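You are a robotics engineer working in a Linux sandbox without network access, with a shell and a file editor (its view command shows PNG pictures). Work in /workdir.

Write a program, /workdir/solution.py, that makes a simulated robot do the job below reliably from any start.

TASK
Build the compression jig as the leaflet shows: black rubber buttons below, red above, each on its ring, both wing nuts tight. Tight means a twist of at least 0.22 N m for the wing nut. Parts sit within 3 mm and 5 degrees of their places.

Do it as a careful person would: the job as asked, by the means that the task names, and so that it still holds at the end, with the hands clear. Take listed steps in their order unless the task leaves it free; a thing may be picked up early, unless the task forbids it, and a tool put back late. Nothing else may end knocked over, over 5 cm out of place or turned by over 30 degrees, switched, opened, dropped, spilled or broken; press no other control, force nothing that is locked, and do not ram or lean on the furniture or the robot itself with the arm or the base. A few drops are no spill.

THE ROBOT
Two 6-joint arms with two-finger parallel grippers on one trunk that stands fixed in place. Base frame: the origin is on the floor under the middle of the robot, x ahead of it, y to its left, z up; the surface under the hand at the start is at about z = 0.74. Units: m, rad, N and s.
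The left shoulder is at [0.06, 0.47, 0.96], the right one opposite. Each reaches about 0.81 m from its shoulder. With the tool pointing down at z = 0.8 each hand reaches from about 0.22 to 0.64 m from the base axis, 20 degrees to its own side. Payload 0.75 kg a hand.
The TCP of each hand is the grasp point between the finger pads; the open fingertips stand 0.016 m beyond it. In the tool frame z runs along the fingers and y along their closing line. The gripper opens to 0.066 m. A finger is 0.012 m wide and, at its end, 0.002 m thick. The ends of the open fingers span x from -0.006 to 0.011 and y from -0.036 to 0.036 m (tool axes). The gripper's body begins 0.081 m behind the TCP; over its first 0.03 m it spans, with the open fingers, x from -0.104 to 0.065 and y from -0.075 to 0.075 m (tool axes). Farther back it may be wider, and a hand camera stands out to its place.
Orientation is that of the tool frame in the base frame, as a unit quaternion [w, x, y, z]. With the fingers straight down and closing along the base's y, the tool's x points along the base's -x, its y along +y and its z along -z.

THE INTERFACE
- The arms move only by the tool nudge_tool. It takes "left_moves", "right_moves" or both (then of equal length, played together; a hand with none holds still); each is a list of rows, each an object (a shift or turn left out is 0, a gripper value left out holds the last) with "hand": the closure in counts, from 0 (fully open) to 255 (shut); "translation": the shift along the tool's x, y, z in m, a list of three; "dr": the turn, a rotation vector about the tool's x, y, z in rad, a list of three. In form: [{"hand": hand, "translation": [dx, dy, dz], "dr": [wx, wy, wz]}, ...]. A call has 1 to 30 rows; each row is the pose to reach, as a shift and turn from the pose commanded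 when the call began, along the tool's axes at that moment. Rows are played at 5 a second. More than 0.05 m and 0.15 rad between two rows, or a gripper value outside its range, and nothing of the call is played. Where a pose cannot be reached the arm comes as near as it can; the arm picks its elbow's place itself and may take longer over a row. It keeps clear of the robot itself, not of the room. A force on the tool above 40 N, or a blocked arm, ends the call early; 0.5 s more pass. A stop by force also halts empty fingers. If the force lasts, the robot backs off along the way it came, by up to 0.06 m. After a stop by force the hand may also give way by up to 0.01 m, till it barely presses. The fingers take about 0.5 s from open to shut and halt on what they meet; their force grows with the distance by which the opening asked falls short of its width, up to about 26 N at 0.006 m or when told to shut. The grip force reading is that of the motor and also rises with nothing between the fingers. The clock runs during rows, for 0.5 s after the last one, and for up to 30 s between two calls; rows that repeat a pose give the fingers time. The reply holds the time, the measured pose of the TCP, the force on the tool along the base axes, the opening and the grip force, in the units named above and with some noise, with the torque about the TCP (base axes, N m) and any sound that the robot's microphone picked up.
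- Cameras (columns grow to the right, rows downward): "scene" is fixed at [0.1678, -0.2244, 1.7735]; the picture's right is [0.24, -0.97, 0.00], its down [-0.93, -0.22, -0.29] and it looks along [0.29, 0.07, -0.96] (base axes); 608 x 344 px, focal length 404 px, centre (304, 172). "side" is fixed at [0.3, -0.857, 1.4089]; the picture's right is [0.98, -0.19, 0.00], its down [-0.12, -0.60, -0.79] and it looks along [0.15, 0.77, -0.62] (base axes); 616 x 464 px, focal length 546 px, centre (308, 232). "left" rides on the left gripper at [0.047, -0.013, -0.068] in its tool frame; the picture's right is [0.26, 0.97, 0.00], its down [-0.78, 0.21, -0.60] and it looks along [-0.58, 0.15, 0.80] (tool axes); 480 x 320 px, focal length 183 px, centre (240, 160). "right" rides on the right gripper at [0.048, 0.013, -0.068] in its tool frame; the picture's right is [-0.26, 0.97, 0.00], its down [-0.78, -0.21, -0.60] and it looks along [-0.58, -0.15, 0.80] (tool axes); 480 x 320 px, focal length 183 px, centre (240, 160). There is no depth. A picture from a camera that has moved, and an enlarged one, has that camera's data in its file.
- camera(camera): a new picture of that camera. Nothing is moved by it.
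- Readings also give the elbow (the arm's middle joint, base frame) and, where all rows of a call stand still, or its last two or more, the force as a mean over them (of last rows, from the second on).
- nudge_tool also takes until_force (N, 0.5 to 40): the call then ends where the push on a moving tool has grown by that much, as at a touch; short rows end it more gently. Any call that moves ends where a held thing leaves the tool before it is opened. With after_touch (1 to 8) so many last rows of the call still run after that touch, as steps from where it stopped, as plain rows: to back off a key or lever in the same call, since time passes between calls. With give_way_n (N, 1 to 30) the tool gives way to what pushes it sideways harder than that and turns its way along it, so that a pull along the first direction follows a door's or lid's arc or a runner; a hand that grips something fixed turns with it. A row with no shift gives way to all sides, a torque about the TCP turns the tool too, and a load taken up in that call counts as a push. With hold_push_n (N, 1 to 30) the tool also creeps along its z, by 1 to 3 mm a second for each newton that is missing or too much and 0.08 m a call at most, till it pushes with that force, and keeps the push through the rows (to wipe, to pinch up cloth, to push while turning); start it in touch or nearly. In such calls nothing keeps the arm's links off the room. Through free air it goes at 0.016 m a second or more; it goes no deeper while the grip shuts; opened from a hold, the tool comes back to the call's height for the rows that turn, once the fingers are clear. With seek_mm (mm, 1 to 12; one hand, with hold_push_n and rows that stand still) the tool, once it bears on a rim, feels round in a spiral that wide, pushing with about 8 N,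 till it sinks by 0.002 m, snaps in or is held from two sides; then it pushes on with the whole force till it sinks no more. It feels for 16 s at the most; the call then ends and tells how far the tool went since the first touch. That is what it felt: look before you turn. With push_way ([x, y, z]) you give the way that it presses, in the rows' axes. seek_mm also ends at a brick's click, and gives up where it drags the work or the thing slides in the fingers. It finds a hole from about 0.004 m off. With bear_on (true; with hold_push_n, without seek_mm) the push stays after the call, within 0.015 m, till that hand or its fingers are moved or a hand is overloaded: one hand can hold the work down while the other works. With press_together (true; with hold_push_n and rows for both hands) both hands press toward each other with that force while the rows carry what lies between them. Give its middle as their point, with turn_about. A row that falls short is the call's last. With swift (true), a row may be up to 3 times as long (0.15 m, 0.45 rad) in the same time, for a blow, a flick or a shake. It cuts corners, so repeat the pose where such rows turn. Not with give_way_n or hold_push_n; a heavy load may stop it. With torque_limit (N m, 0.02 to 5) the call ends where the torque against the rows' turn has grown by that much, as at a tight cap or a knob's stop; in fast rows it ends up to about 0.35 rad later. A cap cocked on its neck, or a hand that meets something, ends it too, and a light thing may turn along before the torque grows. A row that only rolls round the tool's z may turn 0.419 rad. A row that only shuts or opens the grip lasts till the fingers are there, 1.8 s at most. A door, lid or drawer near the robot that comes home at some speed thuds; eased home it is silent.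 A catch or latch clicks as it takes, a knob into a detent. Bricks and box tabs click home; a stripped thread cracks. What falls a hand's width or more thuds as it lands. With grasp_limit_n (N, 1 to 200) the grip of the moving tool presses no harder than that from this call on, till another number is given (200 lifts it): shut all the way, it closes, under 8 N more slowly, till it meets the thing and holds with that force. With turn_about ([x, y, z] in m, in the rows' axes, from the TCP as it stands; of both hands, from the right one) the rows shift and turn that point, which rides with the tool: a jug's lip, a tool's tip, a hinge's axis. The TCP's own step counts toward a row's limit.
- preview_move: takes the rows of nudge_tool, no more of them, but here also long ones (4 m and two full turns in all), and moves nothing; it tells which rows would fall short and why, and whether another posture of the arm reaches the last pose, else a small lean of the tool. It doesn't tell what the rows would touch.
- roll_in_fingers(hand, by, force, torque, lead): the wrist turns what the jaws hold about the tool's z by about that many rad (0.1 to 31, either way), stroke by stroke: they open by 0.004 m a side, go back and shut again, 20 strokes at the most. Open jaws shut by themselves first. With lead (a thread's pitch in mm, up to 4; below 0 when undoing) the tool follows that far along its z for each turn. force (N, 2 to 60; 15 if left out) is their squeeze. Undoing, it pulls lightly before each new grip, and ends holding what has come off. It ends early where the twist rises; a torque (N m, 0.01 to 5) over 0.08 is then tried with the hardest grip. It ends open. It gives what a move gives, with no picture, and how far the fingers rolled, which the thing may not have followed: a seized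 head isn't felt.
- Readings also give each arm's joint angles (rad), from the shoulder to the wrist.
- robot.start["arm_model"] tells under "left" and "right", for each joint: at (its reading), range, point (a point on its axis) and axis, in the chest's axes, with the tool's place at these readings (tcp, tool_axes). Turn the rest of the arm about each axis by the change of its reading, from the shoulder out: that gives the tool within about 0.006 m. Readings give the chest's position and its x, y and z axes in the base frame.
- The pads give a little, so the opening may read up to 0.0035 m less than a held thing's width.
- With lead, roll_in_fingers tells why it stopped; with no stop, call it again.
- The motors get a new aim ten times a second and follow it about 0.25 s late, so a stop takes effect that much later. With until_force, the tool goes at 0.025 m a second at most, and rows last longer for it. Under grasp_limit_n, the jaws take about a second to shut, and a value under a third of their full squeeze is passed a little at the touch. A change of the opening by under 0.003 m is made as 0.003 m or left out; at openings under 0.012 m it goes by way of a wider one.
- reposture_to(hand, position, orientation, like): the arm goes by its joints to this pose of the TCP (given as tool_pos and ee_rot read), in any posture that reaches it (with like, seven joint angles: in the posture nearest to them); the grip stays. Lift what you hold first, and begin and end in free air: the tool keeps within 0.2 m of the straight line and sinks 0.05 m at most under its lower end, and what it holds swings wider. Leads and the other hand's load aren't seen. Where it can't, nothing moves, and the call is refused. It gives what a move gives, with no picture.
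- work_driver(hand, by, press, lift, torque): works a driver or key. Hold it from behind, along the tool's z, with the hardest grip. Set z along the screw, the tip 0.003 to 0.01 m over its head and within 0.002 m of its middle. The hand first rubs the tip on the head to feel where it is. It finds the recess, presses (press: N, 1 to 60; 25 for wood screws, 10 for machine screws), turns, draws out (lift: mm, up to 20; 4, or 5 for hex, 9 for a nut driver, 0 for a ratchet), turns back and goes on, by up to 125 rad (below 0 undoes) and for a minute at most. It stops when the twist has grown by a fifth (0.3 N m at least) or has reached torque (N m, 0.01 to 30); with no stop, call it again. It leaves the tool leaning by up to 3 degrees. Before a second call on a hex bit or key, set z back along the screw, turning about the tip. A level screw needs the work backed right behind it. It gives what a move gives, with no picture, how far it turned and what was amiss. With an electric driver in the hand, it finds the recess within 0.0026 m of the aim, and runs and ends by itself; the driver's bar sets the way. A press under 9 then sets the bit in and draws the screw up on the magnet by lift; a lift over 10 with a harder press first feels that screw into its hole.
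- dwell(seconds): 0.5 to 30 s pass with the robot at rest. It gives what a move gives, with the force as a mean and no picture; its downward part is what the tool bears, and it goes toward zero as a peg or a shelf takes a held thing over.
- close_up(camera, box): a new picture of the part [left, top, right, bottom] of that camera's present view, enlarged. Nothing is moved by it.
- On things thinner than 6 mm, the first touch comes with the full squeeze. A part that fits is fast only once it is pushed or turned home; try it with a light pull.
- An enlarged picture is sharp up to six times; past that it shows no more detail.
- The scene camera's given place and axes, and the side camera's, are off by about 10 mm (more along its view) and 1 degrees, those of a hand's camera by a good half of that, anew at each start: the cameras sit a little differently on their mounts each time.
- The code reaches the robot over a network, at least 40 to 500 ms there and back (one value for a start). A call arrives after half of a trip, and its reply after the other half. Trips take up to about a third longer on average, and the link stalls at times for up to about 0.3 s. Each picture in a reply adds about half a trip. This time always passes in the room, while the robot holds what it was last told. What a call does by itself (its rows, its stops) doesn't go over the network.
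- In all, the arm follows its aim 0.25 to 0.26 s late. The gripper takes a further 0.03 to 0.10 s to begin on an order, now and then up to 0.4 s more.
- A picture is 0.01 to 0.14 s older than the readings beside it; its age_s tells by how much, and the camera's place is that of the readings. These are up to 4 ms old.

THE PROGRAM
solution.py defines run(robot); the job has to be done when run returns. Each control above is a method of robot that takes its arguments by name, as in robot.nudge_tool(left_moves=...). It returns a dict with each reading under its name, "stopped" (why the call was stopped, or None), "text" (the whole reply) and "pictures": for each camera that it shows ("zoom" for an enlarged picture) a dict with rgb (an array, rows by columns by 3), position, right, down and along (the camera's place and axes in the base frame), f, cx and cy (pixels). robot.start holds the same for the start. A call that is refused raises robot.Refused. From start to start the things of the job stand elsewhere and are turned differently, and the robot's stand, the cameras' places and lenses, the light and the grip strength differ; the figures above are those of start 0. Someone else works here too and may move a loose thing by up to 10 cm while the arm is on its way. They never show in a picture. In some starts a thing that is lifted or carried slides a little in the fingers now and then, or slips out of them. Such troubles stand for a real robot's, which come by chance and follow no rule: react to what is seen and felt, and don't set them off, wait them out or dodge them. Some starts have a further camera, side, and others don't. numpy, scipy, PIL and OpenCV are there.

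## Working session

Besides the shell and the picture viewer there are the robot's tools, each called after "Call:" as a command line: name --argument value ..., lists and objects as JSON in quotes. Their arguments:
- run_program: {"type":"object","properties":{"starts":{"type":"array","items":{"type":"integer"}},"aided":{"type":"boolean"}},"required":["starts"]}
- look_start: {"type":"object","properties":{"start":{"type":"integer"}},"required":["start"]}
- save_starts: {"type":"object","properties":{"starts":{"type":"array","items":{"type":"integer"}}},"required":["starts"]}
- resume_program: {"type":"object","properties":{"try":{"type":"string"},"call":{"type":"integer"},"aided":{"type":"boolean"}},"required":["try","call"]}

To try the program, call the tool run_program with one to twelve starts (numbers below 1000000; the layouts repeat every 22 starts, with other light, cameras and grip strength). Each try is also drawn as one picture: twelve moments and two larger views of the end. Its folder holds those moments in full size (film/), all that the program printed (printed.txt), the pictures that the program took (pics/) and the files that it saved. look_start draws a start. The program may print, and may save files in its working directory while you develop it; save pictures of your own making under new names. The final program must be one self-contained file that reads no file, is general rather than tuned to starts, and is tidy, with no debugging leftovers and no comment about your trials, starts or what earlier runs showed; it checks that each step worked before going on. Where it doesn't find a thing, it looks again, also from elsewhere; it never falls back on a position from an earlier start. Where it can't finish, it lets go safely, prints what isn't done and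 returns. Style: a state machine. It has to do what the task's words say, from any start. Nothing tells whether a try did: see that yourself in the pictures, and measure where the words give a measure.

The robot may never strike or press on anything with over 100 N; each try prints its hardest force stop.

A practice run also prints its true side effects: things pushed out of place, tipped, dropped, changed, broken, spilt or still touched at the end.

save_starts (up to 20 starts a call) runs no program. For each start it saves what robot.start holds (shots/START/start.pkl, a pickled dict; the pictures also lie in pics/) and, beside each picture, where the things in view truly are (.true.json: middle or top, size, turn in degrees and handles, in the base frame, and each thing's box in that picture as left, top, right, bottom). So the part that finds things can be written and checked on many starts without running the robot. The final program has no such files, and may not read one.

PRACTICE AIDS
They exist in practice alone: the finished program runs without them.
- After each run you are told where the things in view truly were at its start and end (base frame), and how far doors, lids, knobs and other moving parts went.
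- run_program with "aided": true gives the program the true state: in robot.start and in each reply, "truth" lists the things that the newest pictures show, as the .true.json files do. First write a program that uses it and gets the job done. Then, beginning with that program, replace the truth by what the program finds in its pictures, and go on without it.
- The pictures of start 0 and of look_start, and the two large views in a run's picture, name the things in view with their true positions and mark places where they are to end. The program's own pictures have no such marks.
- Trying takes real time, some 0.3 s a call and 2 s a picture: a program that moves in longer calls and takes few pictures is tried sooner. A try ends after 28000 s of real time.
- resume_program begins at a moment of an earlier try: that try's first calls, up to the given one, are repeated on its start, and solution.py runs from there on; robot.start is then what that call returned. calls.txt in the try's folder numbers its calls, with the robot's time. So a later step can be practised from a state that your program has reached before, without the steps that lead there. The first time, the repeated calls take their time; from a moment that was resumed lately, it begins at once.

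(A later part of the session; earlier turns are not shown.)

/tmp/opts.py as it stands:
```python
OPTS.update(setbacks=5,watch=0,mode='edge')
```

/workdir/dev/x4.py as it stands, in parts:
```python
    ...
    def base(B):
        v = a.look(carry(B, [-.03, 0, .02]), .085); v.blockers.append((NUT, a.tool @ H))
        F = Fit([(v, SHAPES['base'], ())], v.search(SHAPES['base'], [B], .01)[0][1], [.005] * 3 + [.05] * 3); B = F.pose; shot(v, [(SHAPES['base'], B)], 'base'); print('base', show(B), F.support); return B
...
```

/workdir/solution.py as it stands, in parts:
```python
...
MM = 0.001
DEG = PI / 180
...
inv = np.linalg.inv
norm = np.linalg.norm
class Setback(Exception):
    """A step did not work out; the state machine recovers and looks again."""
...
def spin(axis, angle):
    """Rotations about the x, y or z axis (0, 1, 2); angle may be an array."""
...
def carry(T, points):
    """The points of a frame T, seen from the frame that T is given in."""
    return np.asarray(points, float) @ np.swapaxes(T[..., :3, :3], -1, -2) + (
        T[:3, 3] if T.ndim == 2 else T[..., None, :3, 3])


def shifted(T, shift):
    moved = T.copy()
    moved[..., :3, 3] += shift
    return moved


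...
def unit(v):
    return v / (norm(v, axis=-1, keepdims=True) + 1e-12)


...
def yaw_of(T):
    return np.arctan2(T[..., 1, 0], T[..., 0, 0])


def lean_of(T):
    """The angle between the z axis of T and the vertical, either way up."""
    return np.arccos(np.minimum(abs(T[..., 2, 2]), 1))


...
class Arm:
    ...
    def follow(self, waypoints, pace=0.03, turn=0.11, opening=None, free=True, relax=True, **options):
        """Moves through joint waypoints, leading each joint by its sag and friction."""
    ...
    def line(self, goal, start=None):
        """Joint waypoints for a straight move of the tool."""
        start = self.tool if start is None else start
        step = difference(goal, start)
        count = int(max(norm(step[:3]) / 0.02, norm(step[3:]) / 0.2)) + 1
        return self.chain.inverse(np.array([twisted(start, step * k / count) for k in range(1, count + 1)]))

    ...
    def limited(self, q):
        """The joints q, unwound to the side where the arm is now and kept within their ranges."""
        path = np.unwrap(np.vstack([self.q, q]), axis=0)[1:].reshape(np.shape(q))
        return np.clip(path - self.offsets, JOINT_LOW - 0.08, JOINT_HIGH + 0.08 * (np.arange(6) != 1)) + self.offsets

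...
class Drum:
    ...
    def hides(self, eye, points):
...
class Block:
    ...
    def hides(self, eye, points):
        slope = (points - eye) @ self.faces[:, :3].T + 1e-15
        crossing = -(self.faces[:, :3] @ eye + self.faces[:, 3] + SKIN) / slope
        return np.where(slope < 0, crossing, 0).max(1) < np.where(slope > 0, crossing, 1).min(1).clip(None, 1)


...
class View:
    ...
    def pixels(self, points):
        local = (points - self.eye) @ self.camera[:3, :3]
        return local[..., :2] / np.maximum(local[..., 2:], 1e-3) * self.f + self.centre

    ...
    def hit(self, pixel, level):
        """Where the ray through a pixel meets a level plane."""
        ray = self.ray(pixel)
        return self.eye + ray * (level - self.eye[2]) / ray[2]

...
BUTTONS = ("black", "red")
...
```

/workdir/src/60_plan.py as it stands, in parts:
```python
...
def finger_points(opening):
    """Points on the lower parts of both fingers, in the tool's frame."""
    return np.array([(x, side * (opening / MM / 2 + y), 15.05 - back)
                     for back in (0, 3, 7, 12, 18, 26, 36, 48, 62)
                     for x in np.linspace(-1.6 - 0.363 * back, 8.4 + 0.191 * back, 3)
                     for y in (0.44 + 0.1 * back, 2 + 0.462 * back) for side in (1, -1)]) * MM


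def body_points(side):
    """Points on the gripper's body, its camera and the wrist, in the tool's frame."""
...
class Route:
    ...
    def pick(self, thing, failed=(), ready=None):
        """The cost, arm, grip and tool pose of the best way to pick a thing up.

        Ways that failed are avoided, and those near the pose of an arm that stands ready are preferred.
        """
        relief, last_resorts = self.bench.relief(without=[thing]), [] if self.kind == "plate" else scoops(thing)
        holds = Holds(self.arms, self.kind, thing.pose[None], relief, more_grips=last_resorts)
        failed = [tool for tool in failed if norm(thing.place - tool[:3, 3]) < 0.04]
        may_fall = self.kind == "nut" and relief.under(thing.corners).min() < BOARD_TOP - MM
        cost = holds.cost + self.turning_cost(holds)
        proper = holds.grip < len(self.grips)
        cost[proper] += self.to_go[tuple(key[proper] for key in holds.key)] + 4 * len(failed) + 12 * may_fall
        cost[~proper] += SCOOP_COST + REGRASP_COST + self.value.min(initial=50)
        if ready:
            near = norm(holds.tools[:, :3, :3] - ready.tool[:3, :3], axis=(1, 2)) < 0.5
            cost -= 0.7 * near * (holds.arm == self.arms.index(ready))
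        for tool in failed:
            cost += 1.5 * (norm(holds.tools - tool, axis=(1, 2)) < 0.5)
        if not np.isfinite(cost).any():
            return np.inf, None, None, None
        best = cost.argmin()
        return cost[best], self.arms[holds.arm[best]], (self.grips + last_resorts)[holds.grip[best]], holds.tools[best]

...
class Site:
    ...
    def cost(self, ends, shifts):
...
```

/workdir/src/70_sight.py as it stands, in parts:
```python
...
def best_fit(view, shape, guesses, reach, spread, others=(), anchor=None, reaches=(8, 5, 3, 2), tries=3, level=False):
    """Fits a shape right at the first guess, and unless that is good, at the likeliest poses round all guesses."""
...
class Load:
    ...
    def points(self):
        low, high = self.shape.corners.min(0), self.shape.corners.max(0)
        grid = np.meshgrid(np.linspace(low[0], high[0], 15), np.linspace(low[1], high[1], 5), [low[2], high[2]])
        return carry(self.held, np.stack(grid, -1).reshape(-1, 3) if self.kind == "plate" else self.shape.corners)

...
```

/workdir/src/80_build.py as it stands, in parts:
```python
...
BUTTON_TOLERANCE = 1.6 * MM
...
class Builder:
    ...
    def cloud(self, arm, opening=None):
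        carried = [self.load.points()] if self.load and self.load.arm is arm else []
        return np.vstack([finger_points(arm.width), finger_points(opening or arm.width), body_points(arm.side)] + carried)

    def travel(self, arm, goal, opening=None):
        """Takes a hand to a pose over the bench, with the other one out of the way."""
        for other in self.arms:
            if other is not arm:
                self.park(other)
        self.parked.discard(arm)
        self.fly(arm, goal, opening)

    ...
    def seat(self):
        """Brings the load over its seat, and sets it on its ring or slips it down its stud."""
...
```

```bash
cd /workdir; cat src/70_sight.py; awk 'length>120{print FILENAME":"FNR": "$0}' src/30_view.py
```

```text
# ---------------------------------------------------------------- seeing with the hands

def viewpoints(arm, target, relief, room):
    """Tool poses from which the hand camera looks at a point with room to spare, the easiest first."""
    turns = np.array([R @ spin(1, lean * DEG) @ spin(0, roll * DEG) @ DOWN
                      for R in headings(20) for lean in (-45, -30, -15, 0, 15, 30) for roll in (-18, 0, 18)])
    ways = turns @ arm.mount[:3, :3] @ unit(np.array([0, -0.25, 1]))
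    tools = np.vstack([pose(target - distance * ways - turns @ arm.mount[:3, 3], turns)[ways[:, 2] < -0.6]
                       for distance in (0.2, 0.235, 0.28)])
    q = arm.chain.inverse(tools)
    hand = np.vstack([finger_points(FULL_OPENING), body_points(arm.side)])
    good = (arm.reaches(q, 0.15) & (abs(q[:, 3]) < 1.1) & (abs(q[:, 5]) < 2.2)
            & (relief.clearance(carry(tools, hand), coarse=True) > room))
    eyes = carry(tools[good], arm.mount[None, :3, 3])[:, 0] - target
    cost = norm(eyes, axis=1) / 0.1 - 2 * unit(eyes)[:, 2] + 0.3 * abs(q[good] - arm.q)[:, 3:].sum(1)
    return tools[good][cost.argsort()]


def best_fit(view, shape, guesses, reach, spread, others=(), anchor=None, reaches=(8, 5, 3, 2), tries=3, level=False):
    """Fits a shape right at the first guess, and unless that is good, at the likeliest poses round all guesses."""
    sights = [(view, shape, others)]
    near = Fit(sights, guesses[0], spread, anchor, (4, 3, 2, 2))
    if near.trust > 0.86:
        return near
    starts = guesses[:1] + [T for _, T in view.search(shape, guesses, reach, others, level)[:tries]]
    far = max((Fit(sights, T, spread, anchor, reaches) for T in starts), key=lambda fit: fit.evidence)
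    return (far if far.evidence > near.evidence + 0.04 * near.count else near).shaken()


def fit_mount(arm):
    """Finds where the hand camera sits, from where it sees the fingers at three openings."""
    sights, tip = [], pose(FINGERTIP)
    for opening in (36 * MM, 50 * MM, FULL_OPENING):
        lines = finger_shapes(arm.grip(opening, rows=2))[0].lines
        picture = arm.robot.close_up(camera=arm.side, box=[135, 75, 360, 225])["pictures"]["zoom"]
        sights.append((View(picture, NOMINAL_MOUNT[arm.side]),
                       Shape([], lines=[(a - FINGERTIP, b - FINGERTIP) for a, b in lines]), ()))
    view, shape, _ = sights[1]
    guesses = [shifted(tip, view.camera[:3, 2] * depth * MM) for depth in range(-12, 13, 3)]
    fits = [Fit(sights, T, [0.01] * 3 + [0.012] * 3, tip, reaches=(10, 6, 4, 3, 2, 2))
            for _, T in view.search(shape, guesses, 18 * MM, level=False, shrink=2)[:3]]
    fit = max(fits, key=lambda fit: fit.trust)
    if fit.trust > 0.7:
        arm.mount = tip @ inv(fit.pose) @ NOMINAL_MOUNT[arm.side]
    return fit.trust > 0.7


class Calibration:
    """Finds the offsets of the arms' joints, and the true place of the base, from views of the base."""

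    JOINT_SPREAD = [0.02, 0.02, 0.02, 0.05, 0.05, 0.05]
    MOUNT_SPREAD = [0.5 * MM] * 3 + [0.5 * DEG] * 3
    PLAY = np.diag([0.5 * MM] * 3 + [0.2 * DEG] * 3)

    def __init__(self, arms, base):
        self.arms, self.base, self.surveyed = arms, base, state_of(base)
        self.mounts, self.sightings = {}, []
        self.spread = np.r_[15 * MM, 15 * MM, 2 * DEG, (self.JOINT_SPREAD + self.MOUNT_SPREAD) * len(arms)]
        self.solution = np.zeros(len(self.spread))

    def readings(self, arm):
        return [read for seer, read, *_ in self.sightings if seer is arm]

    def next_view(self, arm, relief, tried):
        """The easiest view at first, and then the one whose joints are least like those tried before."""
        tools = viewpoints(arm, carry(self.base, UP * 15 * MM), relief, (35 if self.readings(arm) else 50) * MM)[:250]
        if not len(tools):
            raise Setback(f"the {arm.side} hand cannot get a view of the base")
        if not tried:
            return tools[0]
        apart = norm((arm.chain.inverse(tools)[:, None] - tried) * [1, 2, 1.5, 1.3, 1.5, 0.6], axis=-1).min(1)
        return tools[apart.argmax()]

    def add_view(self, arm):
        known = len(self.readings(arm))
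        view = arm.look(carry(self.base, UP * 15 * MM), 0.11 if known else 0.15)
        guesses = [twisted(self.base, np.r_[view.camera[:3, 2] * depth * MM, 0, 0, yaw * DEG])
                   for depth in (-14, 0, 14) for yaw in range(-9, 10, 3)]
        fit = best_fit(view, SHAPES["base"], guesses, 0.03 if known else 0.06, [0.02] * 3 + [0.1] * 3,
                       reaches=(14, 10, 6, 4, 3, 2, 2))
        if fit.trust > 0.65:
            self.mounts.setdefault(arm, arm.mount)
            weights = inv(np.linalg.cholesky(4 * inv(fit.information) + self.PLAY ** 2))
            self.sightings.append((arm, arm.read, inv(view.camera) @ fit.pose, weights))
            self.solution = least_squares(self.misses, self.solution, loss="soft_l1", f_scale=2).x
            self.base, settings = self.unpack(self.solution)
            for seer, (offsets, mount) in settings.items():
                seer.offsets, seer.mount = offsets, mount

    def unpack(self, solution):
        values, settings = solution * self.spread, {}
        for arm, own in zip(self.arms, values[3:].reshape(-1, 12)):
            if arm in self.mounts:
                settings[arm] = own[:6], twisted(pose(FINGERTIP), own[6:]) @ pose(-FINGERTIP) @ self.mounts[arm]
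        return base_at(self.surveyed + values[:3]), settings

    def misses(self, solution):
        base, settings = self.unpack(solution)
        return np.concatenate([solution] + [
            weights @ difference(arm.chain.forward(read + settings[arm][0]) @ settings[arm][1] @ T, base)
            for arm, read, T, weights in self.sightings])


class Load:
    """A part in a hand; held is its pose in the tool's frame."""

    def __init__(self, arm, grip, thing):
        self.arm, self.grip, self.kind, self.shape = arm, grip, thing.kind, thing.shape
        self.held, self.doubts = grip.settled(inv(arm.tool) @ thing.pose), 0

    @property
    def pose(self):
        return self.arm.tool @ self.held

    @property
    def foot(self):
        """The middle of the part's underside, in the tool's frame."""
        heights = self.shape.corners[:, 2]
        return carry(self.held, UP * (heights.min() if self.pose[2, 2] > 0 else heights.max()))

    def points(self):
        low, high = self.shape.corners.min(0), self.shape.corners.max(0)
        grid = np.meshgrid(np.linspace(low[0], high[0], 15), np.linspace(low[1], high[1], 5), [low[2], high[2]])
        return carry(self.held, np.stack(grid, -1).reshape(-1, 3) if self.kind == "plate" else self.shape.corners)

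    def is_held(self):
        return -self.grip.slack < self.arm.width - self.grip.width < 3.5 * MM

    def sight(self, nearby=None):
        """Sees how the part lies between the fingers, where it may have slid or swung."""
        if not self.is_held():
            raise Setback(f"the {self.kind} is not in the fingers as it should be")
        view = self.arm.look(self.held[:3, 3], self.shape.radius + 7 * MM, pose())
        swings = (0,) if self.kind in BUTTONS else (0, -4, 4, -9, 9) if self.kind == "plate" else (0, -12, 12, -25, 25)
        guesses = [twisted(self.held, np.r_[0, 0, 0, 0, swing * DEG, 0]) for swing in swings]
        if self.kind == "nut":
            guesses = [T @ pose(R=R) for T in guesses for R in spin(2, np.array([0, -15, 15]) * DEG)]
        turns = [0.2] * 3 if self.kind == "nut" else [0.02] * 3 if self.kind in BUTTONS else [0.06, 0.3, 0.06]
        spread = [3 * MM, 0.5 * MM, 2 * MM] + turns
        others = [(nearby.shape, inv(self.arm.tool) @ nearby.pose)] if nearby else []
        fit = best_fit(view, self.shape, guesses, 6 * MM, spread, others, self.held, (12, 8, 5, 3, 2, 2), tries=5)
        if fit.trust > 0.45:
            self.held = fit.pose
        return fit.trust > 0.45


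class Seating:
    """The fine moves that bring a load to a seat of the base, as that hand has just seen it."""

    def __init__(self, load, base, seat, planned):
        self.load, self.arm, self.base, self.seat, self.planned = load, load.arm, base, seat, planned
        self.offset = np.zeros(3)

    def tool(self, height):
        """The tool pose near the planned one that holds the part upright, so high over its seat."""
        part = levelled(inv(self.base) @ self.planned @ self.load.held)
        if self.seat.kind == "plate":
            part = twisted(part, np.r_[0, 0, 0, 0, 0, -wrap(yaw_of(part), PI)])
        return self.base @ pose(self.seat.place + self.offset + UP * height, part[:3, :3]) @ inv(self.load.held)

    def miss(self):
        """Where the part is, relative to its seat."""
        return carry(inv(self.base), self.load.pose[:3, 3]) - self.seat.place

    def overreach(self):
        """How far the fingertips stand out below the part."""
        tool = self.tool(0)
        lowest = carry(tool, finger_points(self.arm.width))[:, 2].min()
        return max(carry(tool, self.load.foot)[2] - lowest, 0)

    def set_on_ring(self):
        arm, load = self.arm, self.load
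        arm.move(self.tool(self.overreach() + 6 * MM), pace=0.01)
        load.sight(Thing("base", self.base))
        for _ in range(3):
            rest = self.overreach()
            arm.settle(self.tool(rest + 4.5 * MM), load.foot, within=1.0 * MM, height=3 * MM, tries=3)
            arm.nudge(self.tool(rest + 0.5 * MM), load.foot, SHORT_REACH, pace=0.003, free=False)
            arm.settle(self.tool(rest + 0.5 * MM), load.foot, within=0.5 * MM, height=1.5 * MM, tries=3, free=False)
            load.sight(Thing("base", self.base))
            if norm(self.miss()[:2]) < 1.1 * MM and self.miss()[2] < rest + 3.5 * MM:
                return
        if norm(self.miss()[:2]) > 2 * MM or self.miss()[2] > rest + 5 * MM:
            raise Setback(f"the {load.kind} button does not go to its ring")

    def is_on(self, top):
        """Whether the stud is well inside the part's hole, or both studs if it is a plate."""
        if self.miss()[2] > top - 3.2 * MM:
            return False
        self.load.sight(Thing("base", self.base))
        span = STUD_X * MM if self.load.kind == "plate" else 5 * MM
        return self.miss()[2] + span * np.sin(lean_of(inv(self.base) @ self.load.pose)) < top - 3.2 * MM

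    @staticmethod
    def likeliest(failures):
        """Where the stud most likely is, from where it was seen, given the places at which the part did not sink."""
        spots = np.mgrid[-4:4.1:0.5, -4:4.1:0.5].reshape(2, -1).T * MM
        odds = np.exp(-(norm(spots, axis=1) / (2.5 * MM)) ** 2)
        for failure in failures:
            odds *= 1 - 0.8 * np.exp(-(norm(spots - failure, axis=1) / (1.4 * MM)) ** 2)
        return spots[odds.argmax()]

    def stir(self, goal, radius, twist):
        """Moves the part in a small circle while it bears on the stud."""
        angles, hub = np.arange(10) * PI / 4, pose(carry(goal, self.load.foot))
        rounds = pose(radius * spin(2, angles)[..., 0], spin(2, twist * np.sin(1.6 * angles)))
        tools = np.vstack([hub @ rounds @ inv(hub) @ goal, [goal]])
        self.arm.go(self.arm.limited(self.arm.chain.inverse(tools)), pace=radius, free=False)

    def slip_on(self, top):
        """Bears the part lightly on the stud's top, at one likely place after another, till it sinks."""
        arm, load = self.arm, self.load
        heavy, failures, drift = load.kind == "plate", [], np.zeros(2)
        for attempt in range(6):
            self.offset[:2] = self.likeliest(failures) - drift
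            arm.move(self.tool(top + 7 * MM), pace=0.01)
            if not load.sight(Thing("base", self.base)):
                raise Setback(f"the {load.kind} is not to be seen in the fingers")
            arm.settle(self.tool(top + 4 * MM), load.foot, within=(1.0 if heavy else 0.6) * MM, height=2.5 * MM, tries=4)
            goal = self.tool(top - (9 if heavy else 6) * MM)
            arm.nudge(goal, load.foot, SHORT_REACH, pace=0.0025, free=False)
            if self.is_on(top):
                return
            failures.append(self.miss()[:2])
            drift += (np.clip(failures[-1] - self.offset[:2], -2 * MM, 2 * MM) - drift) / (attempt + 1.5)
            for radius in () if load.kind == "nut" else (2.5 * MM, 4 * MM):
                self.stir(goal, radius, heavy * (-1) ** attempt * radius / 0.12)
                if self.is_on(top):
                    return
        raise Setback(f"the {load.kind} does not go onto the stud")

    def slide_down(self, rest):
        arm, load = self.arm, self.load
        rest += self.overreach()
        self.offset = self.miss() * [0.5, 0.5, 0]
        for _ in range(4):
            arm.move(self.tool(rest - 1.5 * MM), pace=0.005, free=False)
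            if self.miss()[2] < rest + 3 * MM and load.kind != "plate":
                return
            load.sight()
            if self.miss()[2] < rest + 3 * MM and lean_of(inv(self.base) @ load.pose) < 3 * DEG:
                return
            arm.move(self.tool(self.miss()[2] + 2 * MM), pace=0.003, free=False)
        raise Setback(f"the {load.kind} sticks on its way down")
```

```bash
cd /workdir; grep -A7 "take spacer.* grip 1" runs/03*/trace.txt runs/02[6-9]*/trace.txt | cut -c1-190; grep -A6 "take spacer.* grip scoop" runs/03*/trace.txt | cut -c1-190
```

```text
runs/030_start2/trace.txt:  87 #54    take spacer right grip 1 lean-40 q [ 0.5  1.2  0.7 -0.   0.5  0. ]
runs/030_start2/trace.txt-  93 #57    settled [ 0.3  0.2  0.5 -0.5 -0.4 -0.1]
runs/030_start2/trace.txt-  95 #58    settled [ 0.6  1.1  1.6  0.2 -0.1  0.1]
runs/030_start2/trace.txt-  97 #60    shut w4.6 miss [2.  1.7 2.6]
runs/030_start2/trace.txt-  99 #62    held spacer trust0.80 H[10.   7.2 19.5] pitch-41 w4.6 err[ 9.8 13.8 -1.8] tilt1/1
runs/030_start2/trace.txt-  99 #62 SET_DOWN
runs/030_start2/trace.txt-  99 #62     lean-30 q [ 0.8  1.   0.9 -0.   0.7  0.1]
runs/030_start2/trace.txt- 103 #64    held spacer trust0.80 H[10.1  7.2 19.3] pitch-41 w4.6 err[ 7.  10.9 -2. ] tilt10/10
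--
runs/030_start24/trace.txt: 137 #74    take spacer right grip 1 lean-45 q [ 0.5  1.2  0.8  0.5  0.5 -0.7]
runs/030_start24/trace.txt- 140 #75    settled [ 0.8 -0.3  1.6  0.5 -0.1 -0.4]
runs/030_start24/trace.txt- 146 #78    settled [ 2.5  0.6  2.8  0.1  0.  -0.4]
runs/030_start24/trace.txt- 149 #81    shut w6.5 miss [1.3 0.7 1.5]
runs/030_start24/trace.txt- 152 #83    held spacer trust0.82 H[ 9.2  7.5 17.5] pitch-45 w6.5 err[ 7.2 15.4 -1. ] tilt1/0
runs/030_start24/trace.txt- 152 #83 SET_DOWN
runs/030_start24/trace.txt- 152 #83     lean-30 q [ 0.8  0.6  1.8  0.   0.2 -0. ]
runs/030_start24/trace.txt- 156 #85    held spacer trust0.87 H[ 9.2  7.6 17.4] pitch-45 w6.5 err[ 7.4 10.2 -1.8] tilt15/14
--
runs/030_start46/trace.txt: 104 #53    take spacer right grip 1 lean-40 q [ 0.5  1.2  0.8 -0.   0.5  0. ]
runs/030_start46/trace.txt- 108 #55    settled [ 0.1  0.9  1.9  0.1 -0.1  0.3]
runs/030_start46/trace.txt- 110 #56    settled [ 1.1  0.7  1.5  0.2 -0.3  0.1]
runs/030_start46/trace.txt- 114 #58    shut w4.8 miss [ 2.5 -1.   1.4]
runs/030_start46/trace.txt- 116 #60    held spacer trust0.79 H[10.5  7.6 17.6] pitch-38 w4.8 err[ 7.1 12.4 -0.7] tilt1/1
runs/030_start46/trace.txt- 116 #60 SET_DOWN
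runs/030_start46/trace.txt- 116 #60     lean-30 q [ 0.8  0.8  1.5  0.   0.4 -0.1]
runs/030_start46/trace.txt- 121 #62    held spacer trust0.81 H[10.1  7.4 19.9] pitch-41 w4.8 err[ 7.  10.3 -2.6] tilt11/10
runs/030_start24/trace.txt:  97 #53    take spacer right grip scoop[-0.4  0.9  0. ] w22 sink5 lean-40 q [ 0.6  1.2  0.7 -0.3  0.6  0.4]
runs/030_start24/trace.txt- 101 #55    settled [ 0.4 -0.6  0.9 -0.3  0.1 -0.2]
runs/030_start24/trace.txt- 106 #58    settled [ 1.7 -0.8  1.2  0.7  0.2 -0.2]
runs/030_start24/trace.txt- 109 #60    shut w19.4 miss [ 1.6 -0.4  0.3]
runs/030_start24/trace.txt- 110 #61   STOP nudge_tool stopped in row 2 (right hand): the held thing left the tool; the commanded pose is now the measured one
runs/030_start24/trace.txt- 110 #61 !! SETBACK the right arm was stopped: stopped in row 2 (right hand): the held thing left the tool; the commanded pose is now the measured one
runs/030_start24/trace.txt- 110 #61 RECOVER
```

```bash
cd /workdir; cp -r src src_before_tidy; awk 'length>120{print FILENAME":"FNR": "$0}' src/*.py; cat build.sh; sed -n 1,60p src/30_view.py
```

```text
src/50_survey.py:38:             poses += [laid(kind, R @ spin(2, roll * DEG), place, around.min()) for R in lying for roll in (-75, -48, 48, 75)]
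src/50_survey.py:126:                 feet = np.array([view.hit(pixel, self.points[0, 0, 2]) for pixel in view.pixels(carry(T, solid.corners))])
src/50_survey.py:282:                 self.fixtures += [Thing(STANDS[kind], pose([*t.place[:2], top], spin(2, yaw_of(t.pose)))) for t in found]
src/50_survey.py:303:         """Near an edge of the board, shifts its slab to where a hand sees it; returns the edge as a thing that hides."""
src/60_plan.py:50:         self.fingers, self.press, self.aside, self.slack = finger_points(self.opening), press * MM, aside * MM, slack * MM
src/60_plan.py:102:             cost = (lean_of(parts) / (20 * DEG)) ** 2 + np.maximum(4 - room / (4 * MM), 0) + np.maximum(2 - drop / MM, 0)
src/60_plan.py:132:                *[Grip(7.6, 18, sink=-1.6, give=1.6, tip=30, play=2.5, gap=0, press=1.5, aside=7.6 * s, seats=False, cost=8.0)
src/60_plan.py:158:         grips += [Grip(np.ptp(spread), 14, sink, give=sink + height - 1.5, tip=0, closing=way, gap=0.4, press=1, bank=bank,
src/70_sight.py:221:             arm.settle(self.tool(top + 4 * MM), load.foot, within=(1.0 if heavy else 0.6) * MM, height=2.5 * MM, tries=4)
src/80_build.py:51:         return np.vstack([finger_points(arm.width), finger_points(opening or arm.width), body_points(arm.side)] + carried)
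src/80_build.py:64:         arm.travel(goal, relief, self.cloud(arm, opening), (22 if self.calibrated else 50) * MM, opening=opening, **speed)
src/80_build.py:128:             wider = best_fit(view, base.shape, guesses, reach, [6 * MM, 6 * MM, 1.5 * MM, 0.4 * DEG, 0.4 * DEG, 0.1], others)
src/80_build.py:178:         fit = best_fit(view, plate.shape, guesses, 8 * MM, [3 * MM, 3 * MM, 1.5 * MM, 0.3 * DEG, 0.3 * DEG, 0.1], others,
src/80_build.py:293:         arm.follow(arm.limited(arm.line(shifted(start, np.r_[shift + 5 * MM * unit(shift), 0]))), pace=0.006, free=False)
src/80_build.py:321:                 raise Setback(f"no way is found to pick up the {thing.kind}" if sure else f"the {thing.kind} is not there")
src/80_build.py:414:                     if seat.kind in BUTTONS and norm((carry(inv(base), thing.place) - seat.place)[:2]) > BUTTON_TOLERANCE:
#!/bin/bash
# build.sh [extra dev files...] -> solution.py
cd /workdir; cat src/*.py "$@" > solution.py; python -c "import ast;ast.parse(open('solution.py').read())"; wc -l solution.py


# ---------------------------------------------------------------- shapes

SKIN = 0.12 * MM


def straight(a, b, spacing):
    """Points and tangents along a straight edge."""
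    count = int(norm(b - a) / spacing) + 1
    return np.c_[a + (b - a) * (np.arange(count)[:, None] + 0.5) / count, np.tile(unit(b - a), (count, 1))]


def circle(centre, radius, spacing):
    """Points and tangents round a level circle."""
    count = max(int(2 * PI * radius / spacing), 16)
    R = spin(2, np.arange(count) * 2 * PI / count)
    return np.c_[centre + radius * R[..., 0], R[..., 1]]


class Drum:
    """An upright cylinder, perhaps with a bore."""

    def __init__(self, radius, low, high, x=0.0, bore=0.0):
        self.radius, self.low, self.high, self.bore = radius * MM, low * MM, high * MM, bore * MM
        self.foot = np.array([x * MM, 0, 0])
        self.corners = np.vstack([circle(self.foot + UP * z, self.radius, 1)[:, :3] for z in (self.low, self.high)])

    def edges(self, eye, spacing):
        found = [circle(self.foot + UP * z, self.radius, spacing) for z in (self.low, self.high)]
        if self.bore:
            found += [circle(self.foot + UP * z, self.bore, spacing) for z in (self.low, self.high)]
        to_eye = (eye - self.foot) * [1, 1, 0]
        if norm(to_eye) > self.radius:
            half = np.arccos(self.radius / norm(to_eye))
            for R in spin(2, [half, -half]):
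                side = self.foot + self.radius * R @ unit(to_eye)
                found.append(straight(side + UP * self.low, side + UP * self.high, spacing))
        return np.vstack(found)

    def hides(self, eye, points):
        start, rays = eye - self.foot, points - eye + 1e-12
        a, b = (rays[:, :2] ** 2).sum(1), rays[:, :2] @ start[:2]
        root = np.sqrt(np.maximum(b * b - a * (start[:2] @ start[:2] - (self.radius - SKIN) ** 2), 0))
        caps = (np.array([[self.low + SKIN], [self.high - SKIN]]) - start[2]) / rays[:, 2]
        enter = np.maximum(np.maximum((-b - root) / a, caps.min(0)), 0)
        return enter < np.minimum(np.minimum((-b + root) / a, caps.max(0)), 1)


class Block:
    """A convex solid between two polygons with matching corners."""

    def __init__(self, first, second):
        first, second = np.array(first, float) * MM, np.array(second, float) * MM
        self.corners = np.vstack([first, second])
        self.faces = np.unique(ConvexHull(self.corners).equations.round(9), axis=0)
        self.lines = [pair for a, b in ((first, np.roll(first, 1, 0)), (second, np.roll(second, 1, 0)),
                                        (first, second)) for pair in zip(a, b)]

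    @staticmethod
```

```bash
cd /workdir; python - <<'E'
import sys; sys.path.insert(0,'dev')
def sub(f,a,b):
    s=open(f).read(); assert s.count(a)==1,(f,a,s.count(a)); open(f,'w').write(s.replace(a,b))
f='src/50_survey.py'
sub(f,"place, around.min()) for R in lying for roll in (-75, -48, 48, 75)]","place, around.min())\n                      for R in lying for roll in (-75, -48, 48, 75)]")
sub(f,"""                feet = np.array([view.hit(pixel, self.points[0, 0, 2]) for pixel in view.pixels(carry(T, solid.corners))])
""","""                pixels = view.pixels(carry(T, solid.corners))
                feet = np.array([view.hit(pixel, self.points[0, 0, 2]) for pixel in pixels])
""")
sub(f,"spin(2, yaw_of(t.pose)))) for t in found]","spin(2, yaw_of(t.pose))))\n                                  for t in found]")
sub(f,"Near an edge of the board, shifts its slab to where a hand sees it; returns the edge as a thing that hides.","Near an edge, shifts the board's slab to where a hand sees it; returns the edge as a thing that hides.")
f='src/60_plan.py'
sub(f,"""        self.fingers, self.press, self.aside, self.slack = finger_points(self.opening), press * MM, aside * MM, slack * MM
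""","""        self.press, self.aside, self.slack = press * MM, aside * MM, slack * MM
        self.fingers = finger_points(self.opening)
""")
sub(f,"""            cost = (lean_of(parts) / (20 * DEG)) ** 2 + np.maximum(4 - room / (4 * MM), 0) + np.maximum(2 - drop / MM, 0)
""","""            cost = ((lean_of(parts) / (20 * DEG)) ** 2
                    + np.maximum(4 - room / (4 * MM), 0) + np.maximum(2 - drop / MM, 0))
""")
sub(f,"""aside=7.6 * s, seats=False, cost=8.0)
                 for s in (1, -1)]],""","""aside=7.6 * s,
                      seats=False, cost=8.0)
                 for s in (1, -1)]],""")
sub(f,"""gap=0.4, press=1, bank=bank,
                       at=middle + way * (spread.max() + spread.min()) / 2, slack""","""gap=0.4, press=1,
                       bank=bank, at=middle + way * (spread.max() + spread.min()) / 2, slack""")
sub(f,"""        proper = holds.grip < len(self.grips)
        cost[proper] += self.to_go[tuple(key[proper] for key in holds.key)] + 4 * len(failed) + 12 * may_fall
        cost[~proper] +=""","""        regular = holds.grip < len(self.grips)
        cost[regular] += self.to_go[tuple(key[regular] for key in holds.key)] + 4 * len(failed) + 12 * may_fall
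        cost[~regular] +=""")
f='src/70_sight.py'
sub(f,"within=(1.0 if heavy else 0.6) * MM, height=2.5 * MM, tries=4)","within=(1.0 if heavy else 0.6) * MM, height=2.5 * MM,\n                       tries=4)")
f='src/80_build.py'
sub(f,"""        return np.vstack([finger_points(arm.width), finger_points(opening or arm.width), body_points(arm.side)] + carried)
""","""        fingers = [finger_points(arm.width), finger_points(opening or arm.width)]
        return np.vstack(fingers + [body_points(arm.side)] + carried)
""")
sub(f,"""        arm.travel(goal, relief, self.cloud(arm, opening), (22 if self.calibrated else 50) * MM, opening=opening, **speed)
""","""        margin = (22 if self.calibrated else 50) * MM
        arm.travel(goal, relief, self.cloud(arm, opening), margin, opening=opening, **speed)
""")
sub(f,"""            wider = best_fit(view, base.shape, guesses, reach, [6 * MM, 6 * MM, 1.5 * MM, 0.4 * DEG, 0.4 * DEG, 0.1], others)
""","""            spread = [6 * MM, 6 * MM, 1.5 * MM, 0.4 * DEG, 0.4 * DEG, 0.1]
            wider = best_fit(view, base.shape, guesses, reach, spread, others)
""")
sub(f,"""        fit = best_fit(view, plate.shape, guesses, 8 * MM, [3 * MM, 3 * MM, 1.5 * MM, 0.3 * DEG, 0.3 * DEG, 0.1], others,
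                       tries=4, level=True)
""","""        spread = [3 * MM, 3 * MM, 1.5 * MM, 0.3 * DEG, 0.3 * DEG, 0.1]
        fit = best_fit(view, plate.shape, guesses, 8 * MM, spread, others, tries=4, level=True)
""")
sub(f,"""        arm.follow(arm.limited(arm.line(shifted(start, np.r_[shift + 5 * MM * unit(shift), 0]))), pace=0.006, free=False)
""","""        goal = shifted(start, np.r_[shift + 5 * MM * unit(shift), 0])
        arm.follow(arm.limited(arm.line(goal)), pace=0.006, free=False)
""")
sub(f,"""                raise Setback(f"no way is found to pick up the {thing.kind}" if sure else f"the {thing.kind} is not there")
""","""                raise Setback(f"the {thing.kind} " + ("cannot be gripped as it lies" if sure else "is not there"))
""")
sub(f,"""                    if seat.kind in BUTTONS and norm((carry(inv(base), thing.place) - seat.place)[:2]) > BUTTON_TOLERANCE:
""","""                    off = norm((carry(inv(base), thing.place) - seat.place)[:2])
                    if seat.kind in BUTTONS and off > BUTTON_TOLERANCE:
""")
E
./build.sh; awk 'length>120' solution.py; python -c "import solution"; cp solution.py clean_v1.py; grep -h FINAL runs/029*/trace.txt runs/027*/trace.txt | cut -c1-400
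```

```text
2367 solution.py
1676 #1033    FINAL bra[70,0,25] bra[-69,0,5] bla[36,-1,6] bla[1,-1,6] bla[-34,0,6] pre[0,0,36] bra[-70,1,25] bra[69,0,5] red[0,-1,26] red[36,0,26] red[-36,3,26] pre[0,0,16] thi[-69,0,42] thi[71,-1,42] win[71,-1,54]
2035 #1231    FINAL bra[70,0,5] bra[-69,0,5] bla[-36,1,6] bla[36,0,6] bla[0,0,6] pre[1,0,16] bra[71,-1,25] bra[-70,0,25] red[0,1,26] red[36,-1,26] red[-35,1,26] pre[0,0,36] thi[71,-1,43] thi[-69,0,42] win[-70,0,54]
1668 #1096    FINAL bra[71,0,5] bra[-70,-1,5] bla[0,-1,6] bla[36,0,6] bla[-36,-1,6] pre[0,0,16] bra[71,0,25] bra[-70,-1,25] red[0,-1,26] red[37,0,26] red[-36,0,26] pre[0,0,37] thi[-69,0,43] thi[71,-1,42] win[-70,-1,55]
1475 #1021    FINAL bra[70,0,5] bra[-69,0,5] bla[35,0,6] bla[-37,0,6] bla[0,0,6] pre[1,-1,16] bra[-70,1,25] bra[70,0,25] red[-37,1,26] red[-1,1,26] red[35,1,26] pre[0,0,36] thi[-70,0,42] thi[70,0,42] win[70,0,54]
1990 #1266    FINAL bra[70,1,5] bra[-70,0,5] bla[0,0,6] bla[-36,0,6] bla[35,1,6] pre[0,1,16] bra[-71,0,25] bra[71,0,25] red[36,0,26] red[1,0,26] red[-36,0,27] pre[0,1,37] thi[70,0,42] thi[-70,1,43] win[-70,0,55]
1760 #1183    FINAL bra[-70,1,5] bra[-69,0,25] bla[36,0,6] bla[-34,2,6] bla[0,-1,6] pre[0,-1,16] bra[71,0,25] bra[71,0,5] red[37,-1,26] red[0,-1,26] red[-35,0,26] pre[0,0,36] thi[-70,-1,42] thi[70,-1,43] win[71,0,55]
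 662 #408    FINAL bra[-286,130,-14] bra[70,0,5] bla[1,-1,6] bla[36,0,6] bla[-36,0,6] pre[-1,-1,16] bra[-70,-1,5] bra[71,0,25] red[200,170,-6] red[388,300,-6] red[317,210,-6] pre[-168,204,2] thi[220,245,-2] thi[280,255,-2] win[394,223,-4]
 822 #503    FINAL bra[-201,-162,-19] bra[69,-1,5] bla[-35,0,6] bla[36,0,6] bla[1,-1,6] pre[0,0,16] bra[-70,0,25] bra[-70,0,5] red[-95,97,-6] red[203,-221,-6] red[7,64,-6] pre[39,-271,2] thi[-251,-10,-2] thi[-298,28,-2] win[-349,33,-4]
1534 #1075    FINAL bra[70,0,25] bra[70,0,5] bla[-37,1,6] bla[0,1,6] bla[36,0,6] pre[-1,1,16] bra[-70,1,25] bra[-70,0,5] red[-36,1,26] red[37,1,26] red[-1,1,26] pre[1,1,36] thi[69,1,42] thi[-70,1,43] win[-70,1,55]
1658 #1154    FINAL bra[-71,-1,5] bra[70,1,25] bla[-36,-1,6] bla[35,0,6] bla[-1,0,6] pre[1,1,16] bra[70,1,5] bra[-70,0,25] red[-37,1,26] red[36,1,26] red[-1,-1,26] pre[1,1,36] thi[70,2,42] thi[-70,0,43] win[69,1,54]
1637 #1149    FINAL bra[-70,1,25] bra[-69,0,5] bla[1,-1,6] bla[-37,-1,6] bla[35,-1,6] pre[1,1,16] bra[70,1,25] bra[70,1,5] red[36,0,26] red[1,1,26] red[-33,2,26] pre[1,-1,36] thi[-71,0,42] thi[69,0,42] win[-69,0,54]
```

```bash
cd /workdir; grep -l 'red\[-33,2,26\]' runs/*/trace.txt; grep -l 'red\[-36,3,26\]' runs/*/trace.txt;  grep -l 'bla\[-34,2,6\]' runs/*/trace.txt; ls dev; cat dev/mk.sh; sed -n 1,200p dev/trace*.py | cut -c1-220
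```

```text
runs/027_start9/trace.txt
runs/029_start26/trace.txt
runs/027_start17/trace.txt
a1.py
a2.py
a3.py
a4.py
a5.py
a6.py
a7.py
b1.py
b2.py
b3.py
bench0.pkl
bench1.pkl
bench10.pkl
bench11.pkl
bench12.pkl
bench15.pkl
bench16.pkl
bench18.pkl
bench19.pkl
bench2.pkl
bench3.pkl
bench33.pkl
bench4.pkl
bench46.pkl
bench6.pkl
bench7.pkl
bench8.pkl
bench9.pkl
brief.py
c1.py
c2.py
drift.py
e1.py
e2.py
fit0.py
kin.py
lib.py
log5.pkl
m1.py
m2.py
m3.py
m4.py
mk.sh
mock.py
plot.py
scr.py
seatstat.py
sub.py
t_edge.py
t_first.py
t_held.py
t_loose.py
t_ov.py
t_plan.py
t_stud.py
t_survey.py
t_tint.py
t_why.py
tr.sh
trace.py
v1.py
v2.py
v3.py
v4.py
v5.py
v6.py
v7.py
v8.py
x1.py
x2.py
x3.py
x4.py
x5.py
x6.py
x_common.py
x_nut.py
x_tips.py
#!/bin/bash
# mk.sh "setbacks=2,built=5" [run_dir call]
cd /workdir; echo "OPTS.update($1)" > /tmp/opts.py
if [ -n "$2" ]; then python - "$2" "$3" >> /tmp/opts.py <<'P'
import sys,base64,zlib
print("OPTS.update(call=%d,snap=%r)"%(int(sys.argv[2]),base64.b64encode(zlib.compress(open('runs/%s/snap%04d.pkl'%(sys.argv[1],int(sys.argv[2])),'rb').read())).decode()))
P
fi
./build.sh dev/trace.py $EXTRA /tmp/opts.py; python -m pyflakes solution.py 2>/dev/null | head


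# ================= dev trace =================
import pickle, time, traceback
np.set_printoptions(precision=1, suppress=True, linewidth=200)
KIND = dict(brass='spacer', thick='washer', red='red', black='black', wing='nut', pressure='plate', compression='base')
G = dict(t=0.0, calls=0, truth=[], n=0, builder=None)
class Tap:
    def __init__(s, r): s.r = r; s.Refused = r.Refused; s.start = r.start
    def __getattr__(s, name):
        f = getattr(s.r, name)
        def g(**k):
            out = f(**k); G['calls'] += 1; G['t'] = out.get('time', G['t'])
            for h in ('left', 'right'):
                if h + '_moves' in k or k.get('hand') == h:
                    r = lambda n, m=1, d=2: (np.array(out[h + '_' + n]) * m).round(d).tolist()
                    print(G['calls'], '%.1f' % G['t'], h[0], len(k.get(h + '_moves', [])), 'p', r('tool_pos', 1e3, 1), 'F', r('wrist_force'), 'T', r('wrist_torque'), 'w', r('grip_width', 1e3), 'q', r('joint angles', 1, 3
            if out.get('pictures'): G['truth'] = out.get('truth') or []
            if out.get('stopped'): say('  STOP', name, out['stopped'])
            if 'sound' in out.get('text', '').lower() or 'thud' in out.get('text', ''): say('  SOUND', [l for l in out['text'].split('\n') if 'ound' in l or 'thud' in l])
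            if 'short' in out.get('text', ''): say('  SHORT', [l[:200] for l in out['text'].split('\n') if 'short' in l])
            return out
        return g
LOG, FULL = open('trace.txt', 'a'), open('full.txt', 'a')
def say(*a): print('%4.0f #%d' % (G['t'], G['calls']), *a, file=LOG, flush=True)
def err(kind, T):
    c = [t for t in G['truth'] if KIND.get(t['name'].split()[0]) == kind]
    if not c: return ''
    t = min(c, key=lambda t: norm(T[:3, 3] - t['centre'])); e = (T[:3, 3] - t['centre']) * 1e3
    if kind == 'base': return 'err%s yaw%.1f' % (e[:2], wrap(yaw_of(T) / DEG - t['yaw'], 90))
    return 'err%s tilt%.0f/%.0f' % (e, lean_of(T) / DEG, min(t['tilt'], 180 - t['tilt'])) if norm(e) < 40 else 'notruth'
def shot(name, v, items, others=()):
    im = v.rgb.copy(); G['n'] += 1
    for (shape, T), c in zip(items, [(255, 0, 0), (0, 200, 0), (0, 0, 255)] * 9):
        for u in v.outline(shape, T, others, gap=6)[1]: im[int(u[1] + .5):int(u[1] + 2.5), int(u[0] + .5):int(u[0] + 2.5)] = c
    cv2.imwrite('s%04d_%s.jpg' % (G['calls'], name), im[..., ::-1])
    VIEWS.append((G['calls'], name, v.camera, v.f, v.centre, [(T) for _, T in items], G['truth'], [(name_of(s), T) for s, T in others], v.blockers[0][1], LAST['width'], LAST.get('base')))
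VIEWS = []
def name_of(shape): return ([k for k, s in SHAPES.items() if s is shape] + ['x'])[0]
def wrapf(owner, name, after=None, before=None):
    f = owner[name] if isinstance(owner, dict) else getattr(owner, name)
    def g(*a, **k):
        if before: before(*a, **k)
        out = f(*a, **k)
        if after: after(out, *a, **k)
        return out
    g.__name__ = name
    owner.__setitem__(name, g) if isinstance(owner, dict) else setattr(owner, name, g)
LAST = {}
def _look(v, arm, *a, **k): LAST['width'] = arm.width; LAST['view'] = v; LAST['fits'] = []
wrapf(Arm, 'look', _look)
def _fit(out, self, sights, *a, **k):
    self.others = sights[0][2]
    if sights[0][1] is not SHAPES['stud'] and sights[0][1] not in RIM_LINES: LAST.setdefault('fits', []).append(self)
wrapf(Fit, '__init__', _fit)
def best(T=None):
    F = [f for f in LAST['fits'] if T is None or np.allclose(f.pose[:3, :3], T[:3, :3])] or LAST['fits']
    return max(F, key=lambda f: f.trust) if F else None
def seen(tag, kind, T=None, extra=''):
    f = best(T)
    if f is None: say('  ', tag, kind, 'NO FIT'); shot(tag + '_' + kind, LAST['view'], []); return
    shot(tag + '_' + kind, LAST['view'], [(SHAPES[kind], f.pose)], f.others)
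    say('  ', tag, kind, 'trust%.2f' % f.trust, extra or '%s %s' % (f.pose[:3, 3] * 1e3, err(kind, f.pose)))
def guarded(owner, name, report):
    f = getattr(owner, name)
    def g(*a, **k):
        try: out = f(*a, **k)
        except Setback: report(None, *a, **k); raise
        report(out, *a, **k); return out
    setattr(owner, name, g)
guarded(Builder, 'sight_base', lambda o, b, arm, *a: seen('base', 'base', o) or o is None or LAST.__setitem__('base', o))
guarded(Builder, 'sight_loose', lambda o, b, arm, t, again: seen('loose', t.kind, t.pose) or (o or 0) > .7 or say('     sure', o))
guarded(Builder, 'sight_seated', lambda o, b, arm, base, s: seen('seated', s.kind, None, o and 'off%s %s' % ((carry(inv(base), o.place) - s.place) * 1e3, err(s.kind, o.pose))))
guarded(Builder, 'sight_nut', lambda o, b, arm, base, s: seen('nut', 'nut', None, o is not None and 'foot %.1f inbase%s yaw%.0f %s' % (s.corners[:, 2].min() * 1e3, carry(inv(base), o[:3, 3]) * 1e3, yaw_of(s.pose) / DEG, 
guarded(Builder, 'sight_stack', lambda o, b, arm, base, s: seen('stack', 'plate', None, o is not None and 'turn %.1f %s' % (wrap(yaw_of(o) - yaw_of(base)) / DEG, err('base', o))))
def _roll(o, arm, a):
    if arm.width > .03: return
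    tz = arm.reading('wrist_torque')[2]; x = ''
    if tz > .3 and OPTS.get('watch', 1):
        b = G['builder']; seat = min(b.slack_nuts(), key=lambda s: norm(carry(b.bench.base.pose, s.place) - arm.tool[:3, 3])); v = arm.look(carry(b.bench.base.pose, seat.place), .06); B = LAST['base']
        fb = best_fit(v, SHAPES['base'], [B @ pose(seat.place * [1, 0, 0], spin(2, -k * 4 * DEG)) @ pose(-seat.place * [1, 0, 0]) for k in range(8)], .004, [.003] * 3 + [.01, .01, .1], b.obstructions(arm, arm.tool))
        shot('roll', v, [(SHAPES['base'], fb.pose)]); x = 'base yaw %.1f (%.2f) true %s' % (wrap(yaw_of(fb.pose) - yaw_of(B)) / DEG, fb.trust, [(t['name'][:4], t['yaw']) for t in G['truth'] if t['name'][:4] in ('wing', '
    say('     roll %.0f' % (a / DEG), 'Tz', tz, 'q6 %.0f lag %.3f' % (arm.q[5] / DEG, arm.aim[5] - arm.read[5]), 'w%.1f' % (arm.width * 1e3), x)
wrapf(Arm, 'roll', _roll)
def _held(o, l, *a):
    if o is None: return say('   held: width', l.arm.width * 1e3)
    seen('held', l.kind, None, 'H%s pitch%.0f w%.1f %s%s' % (l.held[:3, 3] * 1e3, l.grip.angle(l.held) / DEG, l.arm.width * 1e3, err(l.kind, l.pose),
         ' inbase%s' % (carry(inv(LAST['base']), carry(l.arm.tool, l.foot)) * 1e3) if 'base' in LAST and norm(l.pose[:3, 3] - LAST['base'][:3, 3]) < .12 else ''))
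guarded(Load, 'sight', _held)
wrapf(Calibration, 'add_view', lambda o, c, arm: seen('cal', 'base', None, '%s off%s mount%s res%.1f %s' % (arm.side, arm.offsets * 1e3, difference(arm.mount, NOMINAL_MOUNT[arm.side])[:3] * 1e3, abs(c.misses(c.solution)[
def _take(b, arm, grip, tool, t): say('   take', t.kind, arm.side, 'grip', GRIPS[t.kind].index(grip) if grip in GRIPS[t.kind] else 'scoop%s w%.0f sink%.0f bank%.0f tipz%.1f' % (np.array(grip.closing), grip.width * 1e3, g
wrapf(Builder, 'take', before=_take)
def _shut(o, arm, f):
    if f < 12 or 8 < arm.width * 1e3 < 13: v = arm.look(FINGERTIP, 28 * MM, pose()); shot('shut_nut', v, [])
wrapf(Arm, 'shut', _shut)
wrapf(Arm, 'shut', lambda o, arm, f: say('   shut w%.1f' % (o * 1e3), 'miss', arm.miss(LAST['tool'], FINGERTIP)[:3] * 1e3 if 'tool' in LAST else ''))
def _settle(o, arm, goal, point=FINGERTIP, **k): say('   settled', arm.miss(goal, point) * [1e3, 1e3, 1e3, 57, 57, 57])
wrapf(Arm, 'settle', _settle)
_follow = Arm.follow
MOVES = []
def _fol(arm, waypoints, **k):
    start, aim0, st = arm.read.copy(), arm.aim.copy(), arm.slack.state.copy(); out = _follow(arm, waypoints, **k)
    MOVES.append(dict(call=G['calls'], side=arm.side, start=start, aim0=aim0, goal=np.array(waypoints)[-1] - arm.offsets, read=arm.read.copy(), aim=arm.aim.copy(), k=k, slack=st, payload=arm.payload, known=arm.aim_known,
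    return out
Arm.follow = _fol
def _end(b):
    t = b.robot.camera(camera='scene').get('truth') or []; B = [x for x in t if x['name'].startswith('compression')]
    if B:
        T = inv(pose(B[0]['centre'][:2] + [BASE_TOP], spin(2, B[0]['yaw'] * DEG)))
        say('   FINAL', ' '.join('%s%s' % (x['name'][:3], (carry(T, np.array(x['centre'])) * 1e3).round().astype(int).tolist()) for x in t if x is not B[0]).replace(', ', ','))
def _survey(o, b, *a):
    say('   survey', len(b.loose), [(t.kind, (t.place * 1e3).round().tolist(), e) for t in b.loose for e in [round(lean_of(t.pose) / DEG)] if e > 5 or t.place[2] < .755 or len(b.loose) < 6], 'base', state_of(b.base.pose)
wrapf(Bench, 'survey', _survey)
def snapshot(b):
    keep = [(o, o.robot) for o in [b, b.bench] + b.arms]
    for o, _ in keep: o.robot = None
    try:
        import io
        class P(pickle.Pickler):
            def persistent_id(s, o):
                if isinstance(o, Shape) and name_of(o) != 'x': return ('shape', name_of(o))
                if isinstance(o, Grip):
                    for k, gs in GRIPS.items():
                        if o in gs: return ('grip', k, gs.index(o))
                if isinstance(o, type) and o.__name__ in globals() and globals()[o.__name__] is o and o.__module__ == Builder.__module__: return ('class', o.__name__)
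        f = io.BytesIO(); route = b.route; b.route = None; wides = [a.wide for a in b.arms]; replies = [a.reply for a in b.arms]
        for a in b.arms: a.wide = {k: (v if k != 'rgb' else np.broadcast_to(np.uint8(0), (320, 480, 0))) for k, v in a.wide.items()}; a.reply = {k: v for k, v in a.reply.items() if k != 'pictures'}
        P(f).dump(b); b.route = route
        for a, w, r in zip(b.arms, wides, replies): a.wide, a.reply = w, r
        open('snap%04d.pkl' % G['calls'], 'wb').write(f.getvalue())
    except Exception as e: say('nosnap', repr(e))
    for o, r in keep: o.robot = r
def restore(data):
    import io
    class U(pickle.Unpickler):
        def persistent_load(s, p): return SHAPES[p[1]] if p[0] == 'shape' else GRIPS[p[1]][p[2]] if p[0] == 'grip' else globals()[p[1]]
    return U(io.BytesIO(data)).load()
def _state(name):
    def before(b):
        say(name.upper(), *([b.bench.open_seats()[0].kind] if name == 'choose' and b.bench.open_seats() else []))
        if name == 'choose': snapshot(b)
        if name == 'drag': say('   ', b.pull[0].side, 'shift', b.pull[3] * 1e3, 'from', state_of(b.bench.base.pose) * [1e3, 1e3, 57.3]); LAST['tool'] = b.pull[1]
        if name in ('seat', 'set_down'): say('    lean%.0f' % (np.arcsin(b.planned[2, 0]) / DEG), 'q', b.load.arm.chain.inverse(b.planned))
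        if name == 'recover' and b.setbacks > OPTS.get('setbacks', 99): raise KeyboardInterrupt
        if name == 'choose' and len(b.bench.built) >= OPTS.get('built', 99): raise KeyboardInterrupt
    wrapf(Builder, name, before=before)
for _n in 'survey calibrate choose drag fetch set_down seat inspect screw search recover finish give_up'.split(): _state(_n)
_init = Setback.__init__
Setback.__init__ = lambda s, m: (_init(s, m), say('!! SETBACK', m))[0]
OPTS = {}
_open = Bench.open_seats
Bench.open_seats = lambda s: [x for x in _open(s) if x.kind in getattr(s, 'only', [x.kind])]
Bench.missing = lambda s, kind: sum(x.kind == kind for x in _open(s))
def edge_choose(b):
    site = Site(b.arms, b.bench)
    if site.shortfall(site.start) > 0 and b.drags < 4: return G['choose'](b)
    snapshot(b)
    out = lambda t: (abs(carry(inv(b.bench.board.pose), t.place)[:2]) - BOARD_HALF).max()
    c = [t for t in b.bench.loose if t.kind == 'nut' and out(t) > -14 * MM]
    say('EDGE', [(t.kind, round(out(t) * 1e3)) for t in c])
    if not c:
        if G.get('checked'): return None
        G['checked'] = 1; return b.survey
    G['checked'] = 0; b.wanted = c[:1]; b.route = Route(b.arms, b.bench, c[0].kind, None, b.chance, ignore=b.wanted)
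    return b.fetch
def run(robot):
    tap = Tap(robot); t0 = time.process_time()
    try:
        if 'snap' in OPTS:
            import base64, zlib
            b = restore(zlib.decompress(base64.b64decode(OPTS['snap']))); G['calls'] = OPTS['call']
            for o in [b, b.bench] + b.arms: o.robot = tap
            b.bench.__dict__.setdefault('slab', b.bench.board)
            for a in b.arms: a.wide['rgb'] = np.zeros((320, 480, 3), np.uint8)
            b.survey = lambda first=[1]: (b.__dict__.pop('survey'), b.choose)[1]
        else:
            b = Builder(tap); mode = OPTS.get('modes', {}).get(int(round(robot.start['left_tool_pos'][0] * 1e3)), OPTS.get('mode'))
            if mode == 'tips': b.choose = lambda: tips_choose(b)
            elif mode == 'edge': G['choose'] = Builder.choose; Builder.choose = edge_choose
            elif mode: b.bench.only = mode.split()
        G['builder'] = b; b.run()
    except KeyboardInterrupt: say('STOPPED BY OPTS')
    except Exception: say(traceback.format_exc()); print('CRASH')
    try: _end(G['builder'])
    except Exception: say(traceback.format_exc())
    say('END cpu %.0f' % (time.process_time() - t0)); pickle.dump(VIEWS, open('views.pkl', 'wb')); pickle.dump(MOVES, open('moves.pkl', 'wb'))
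```

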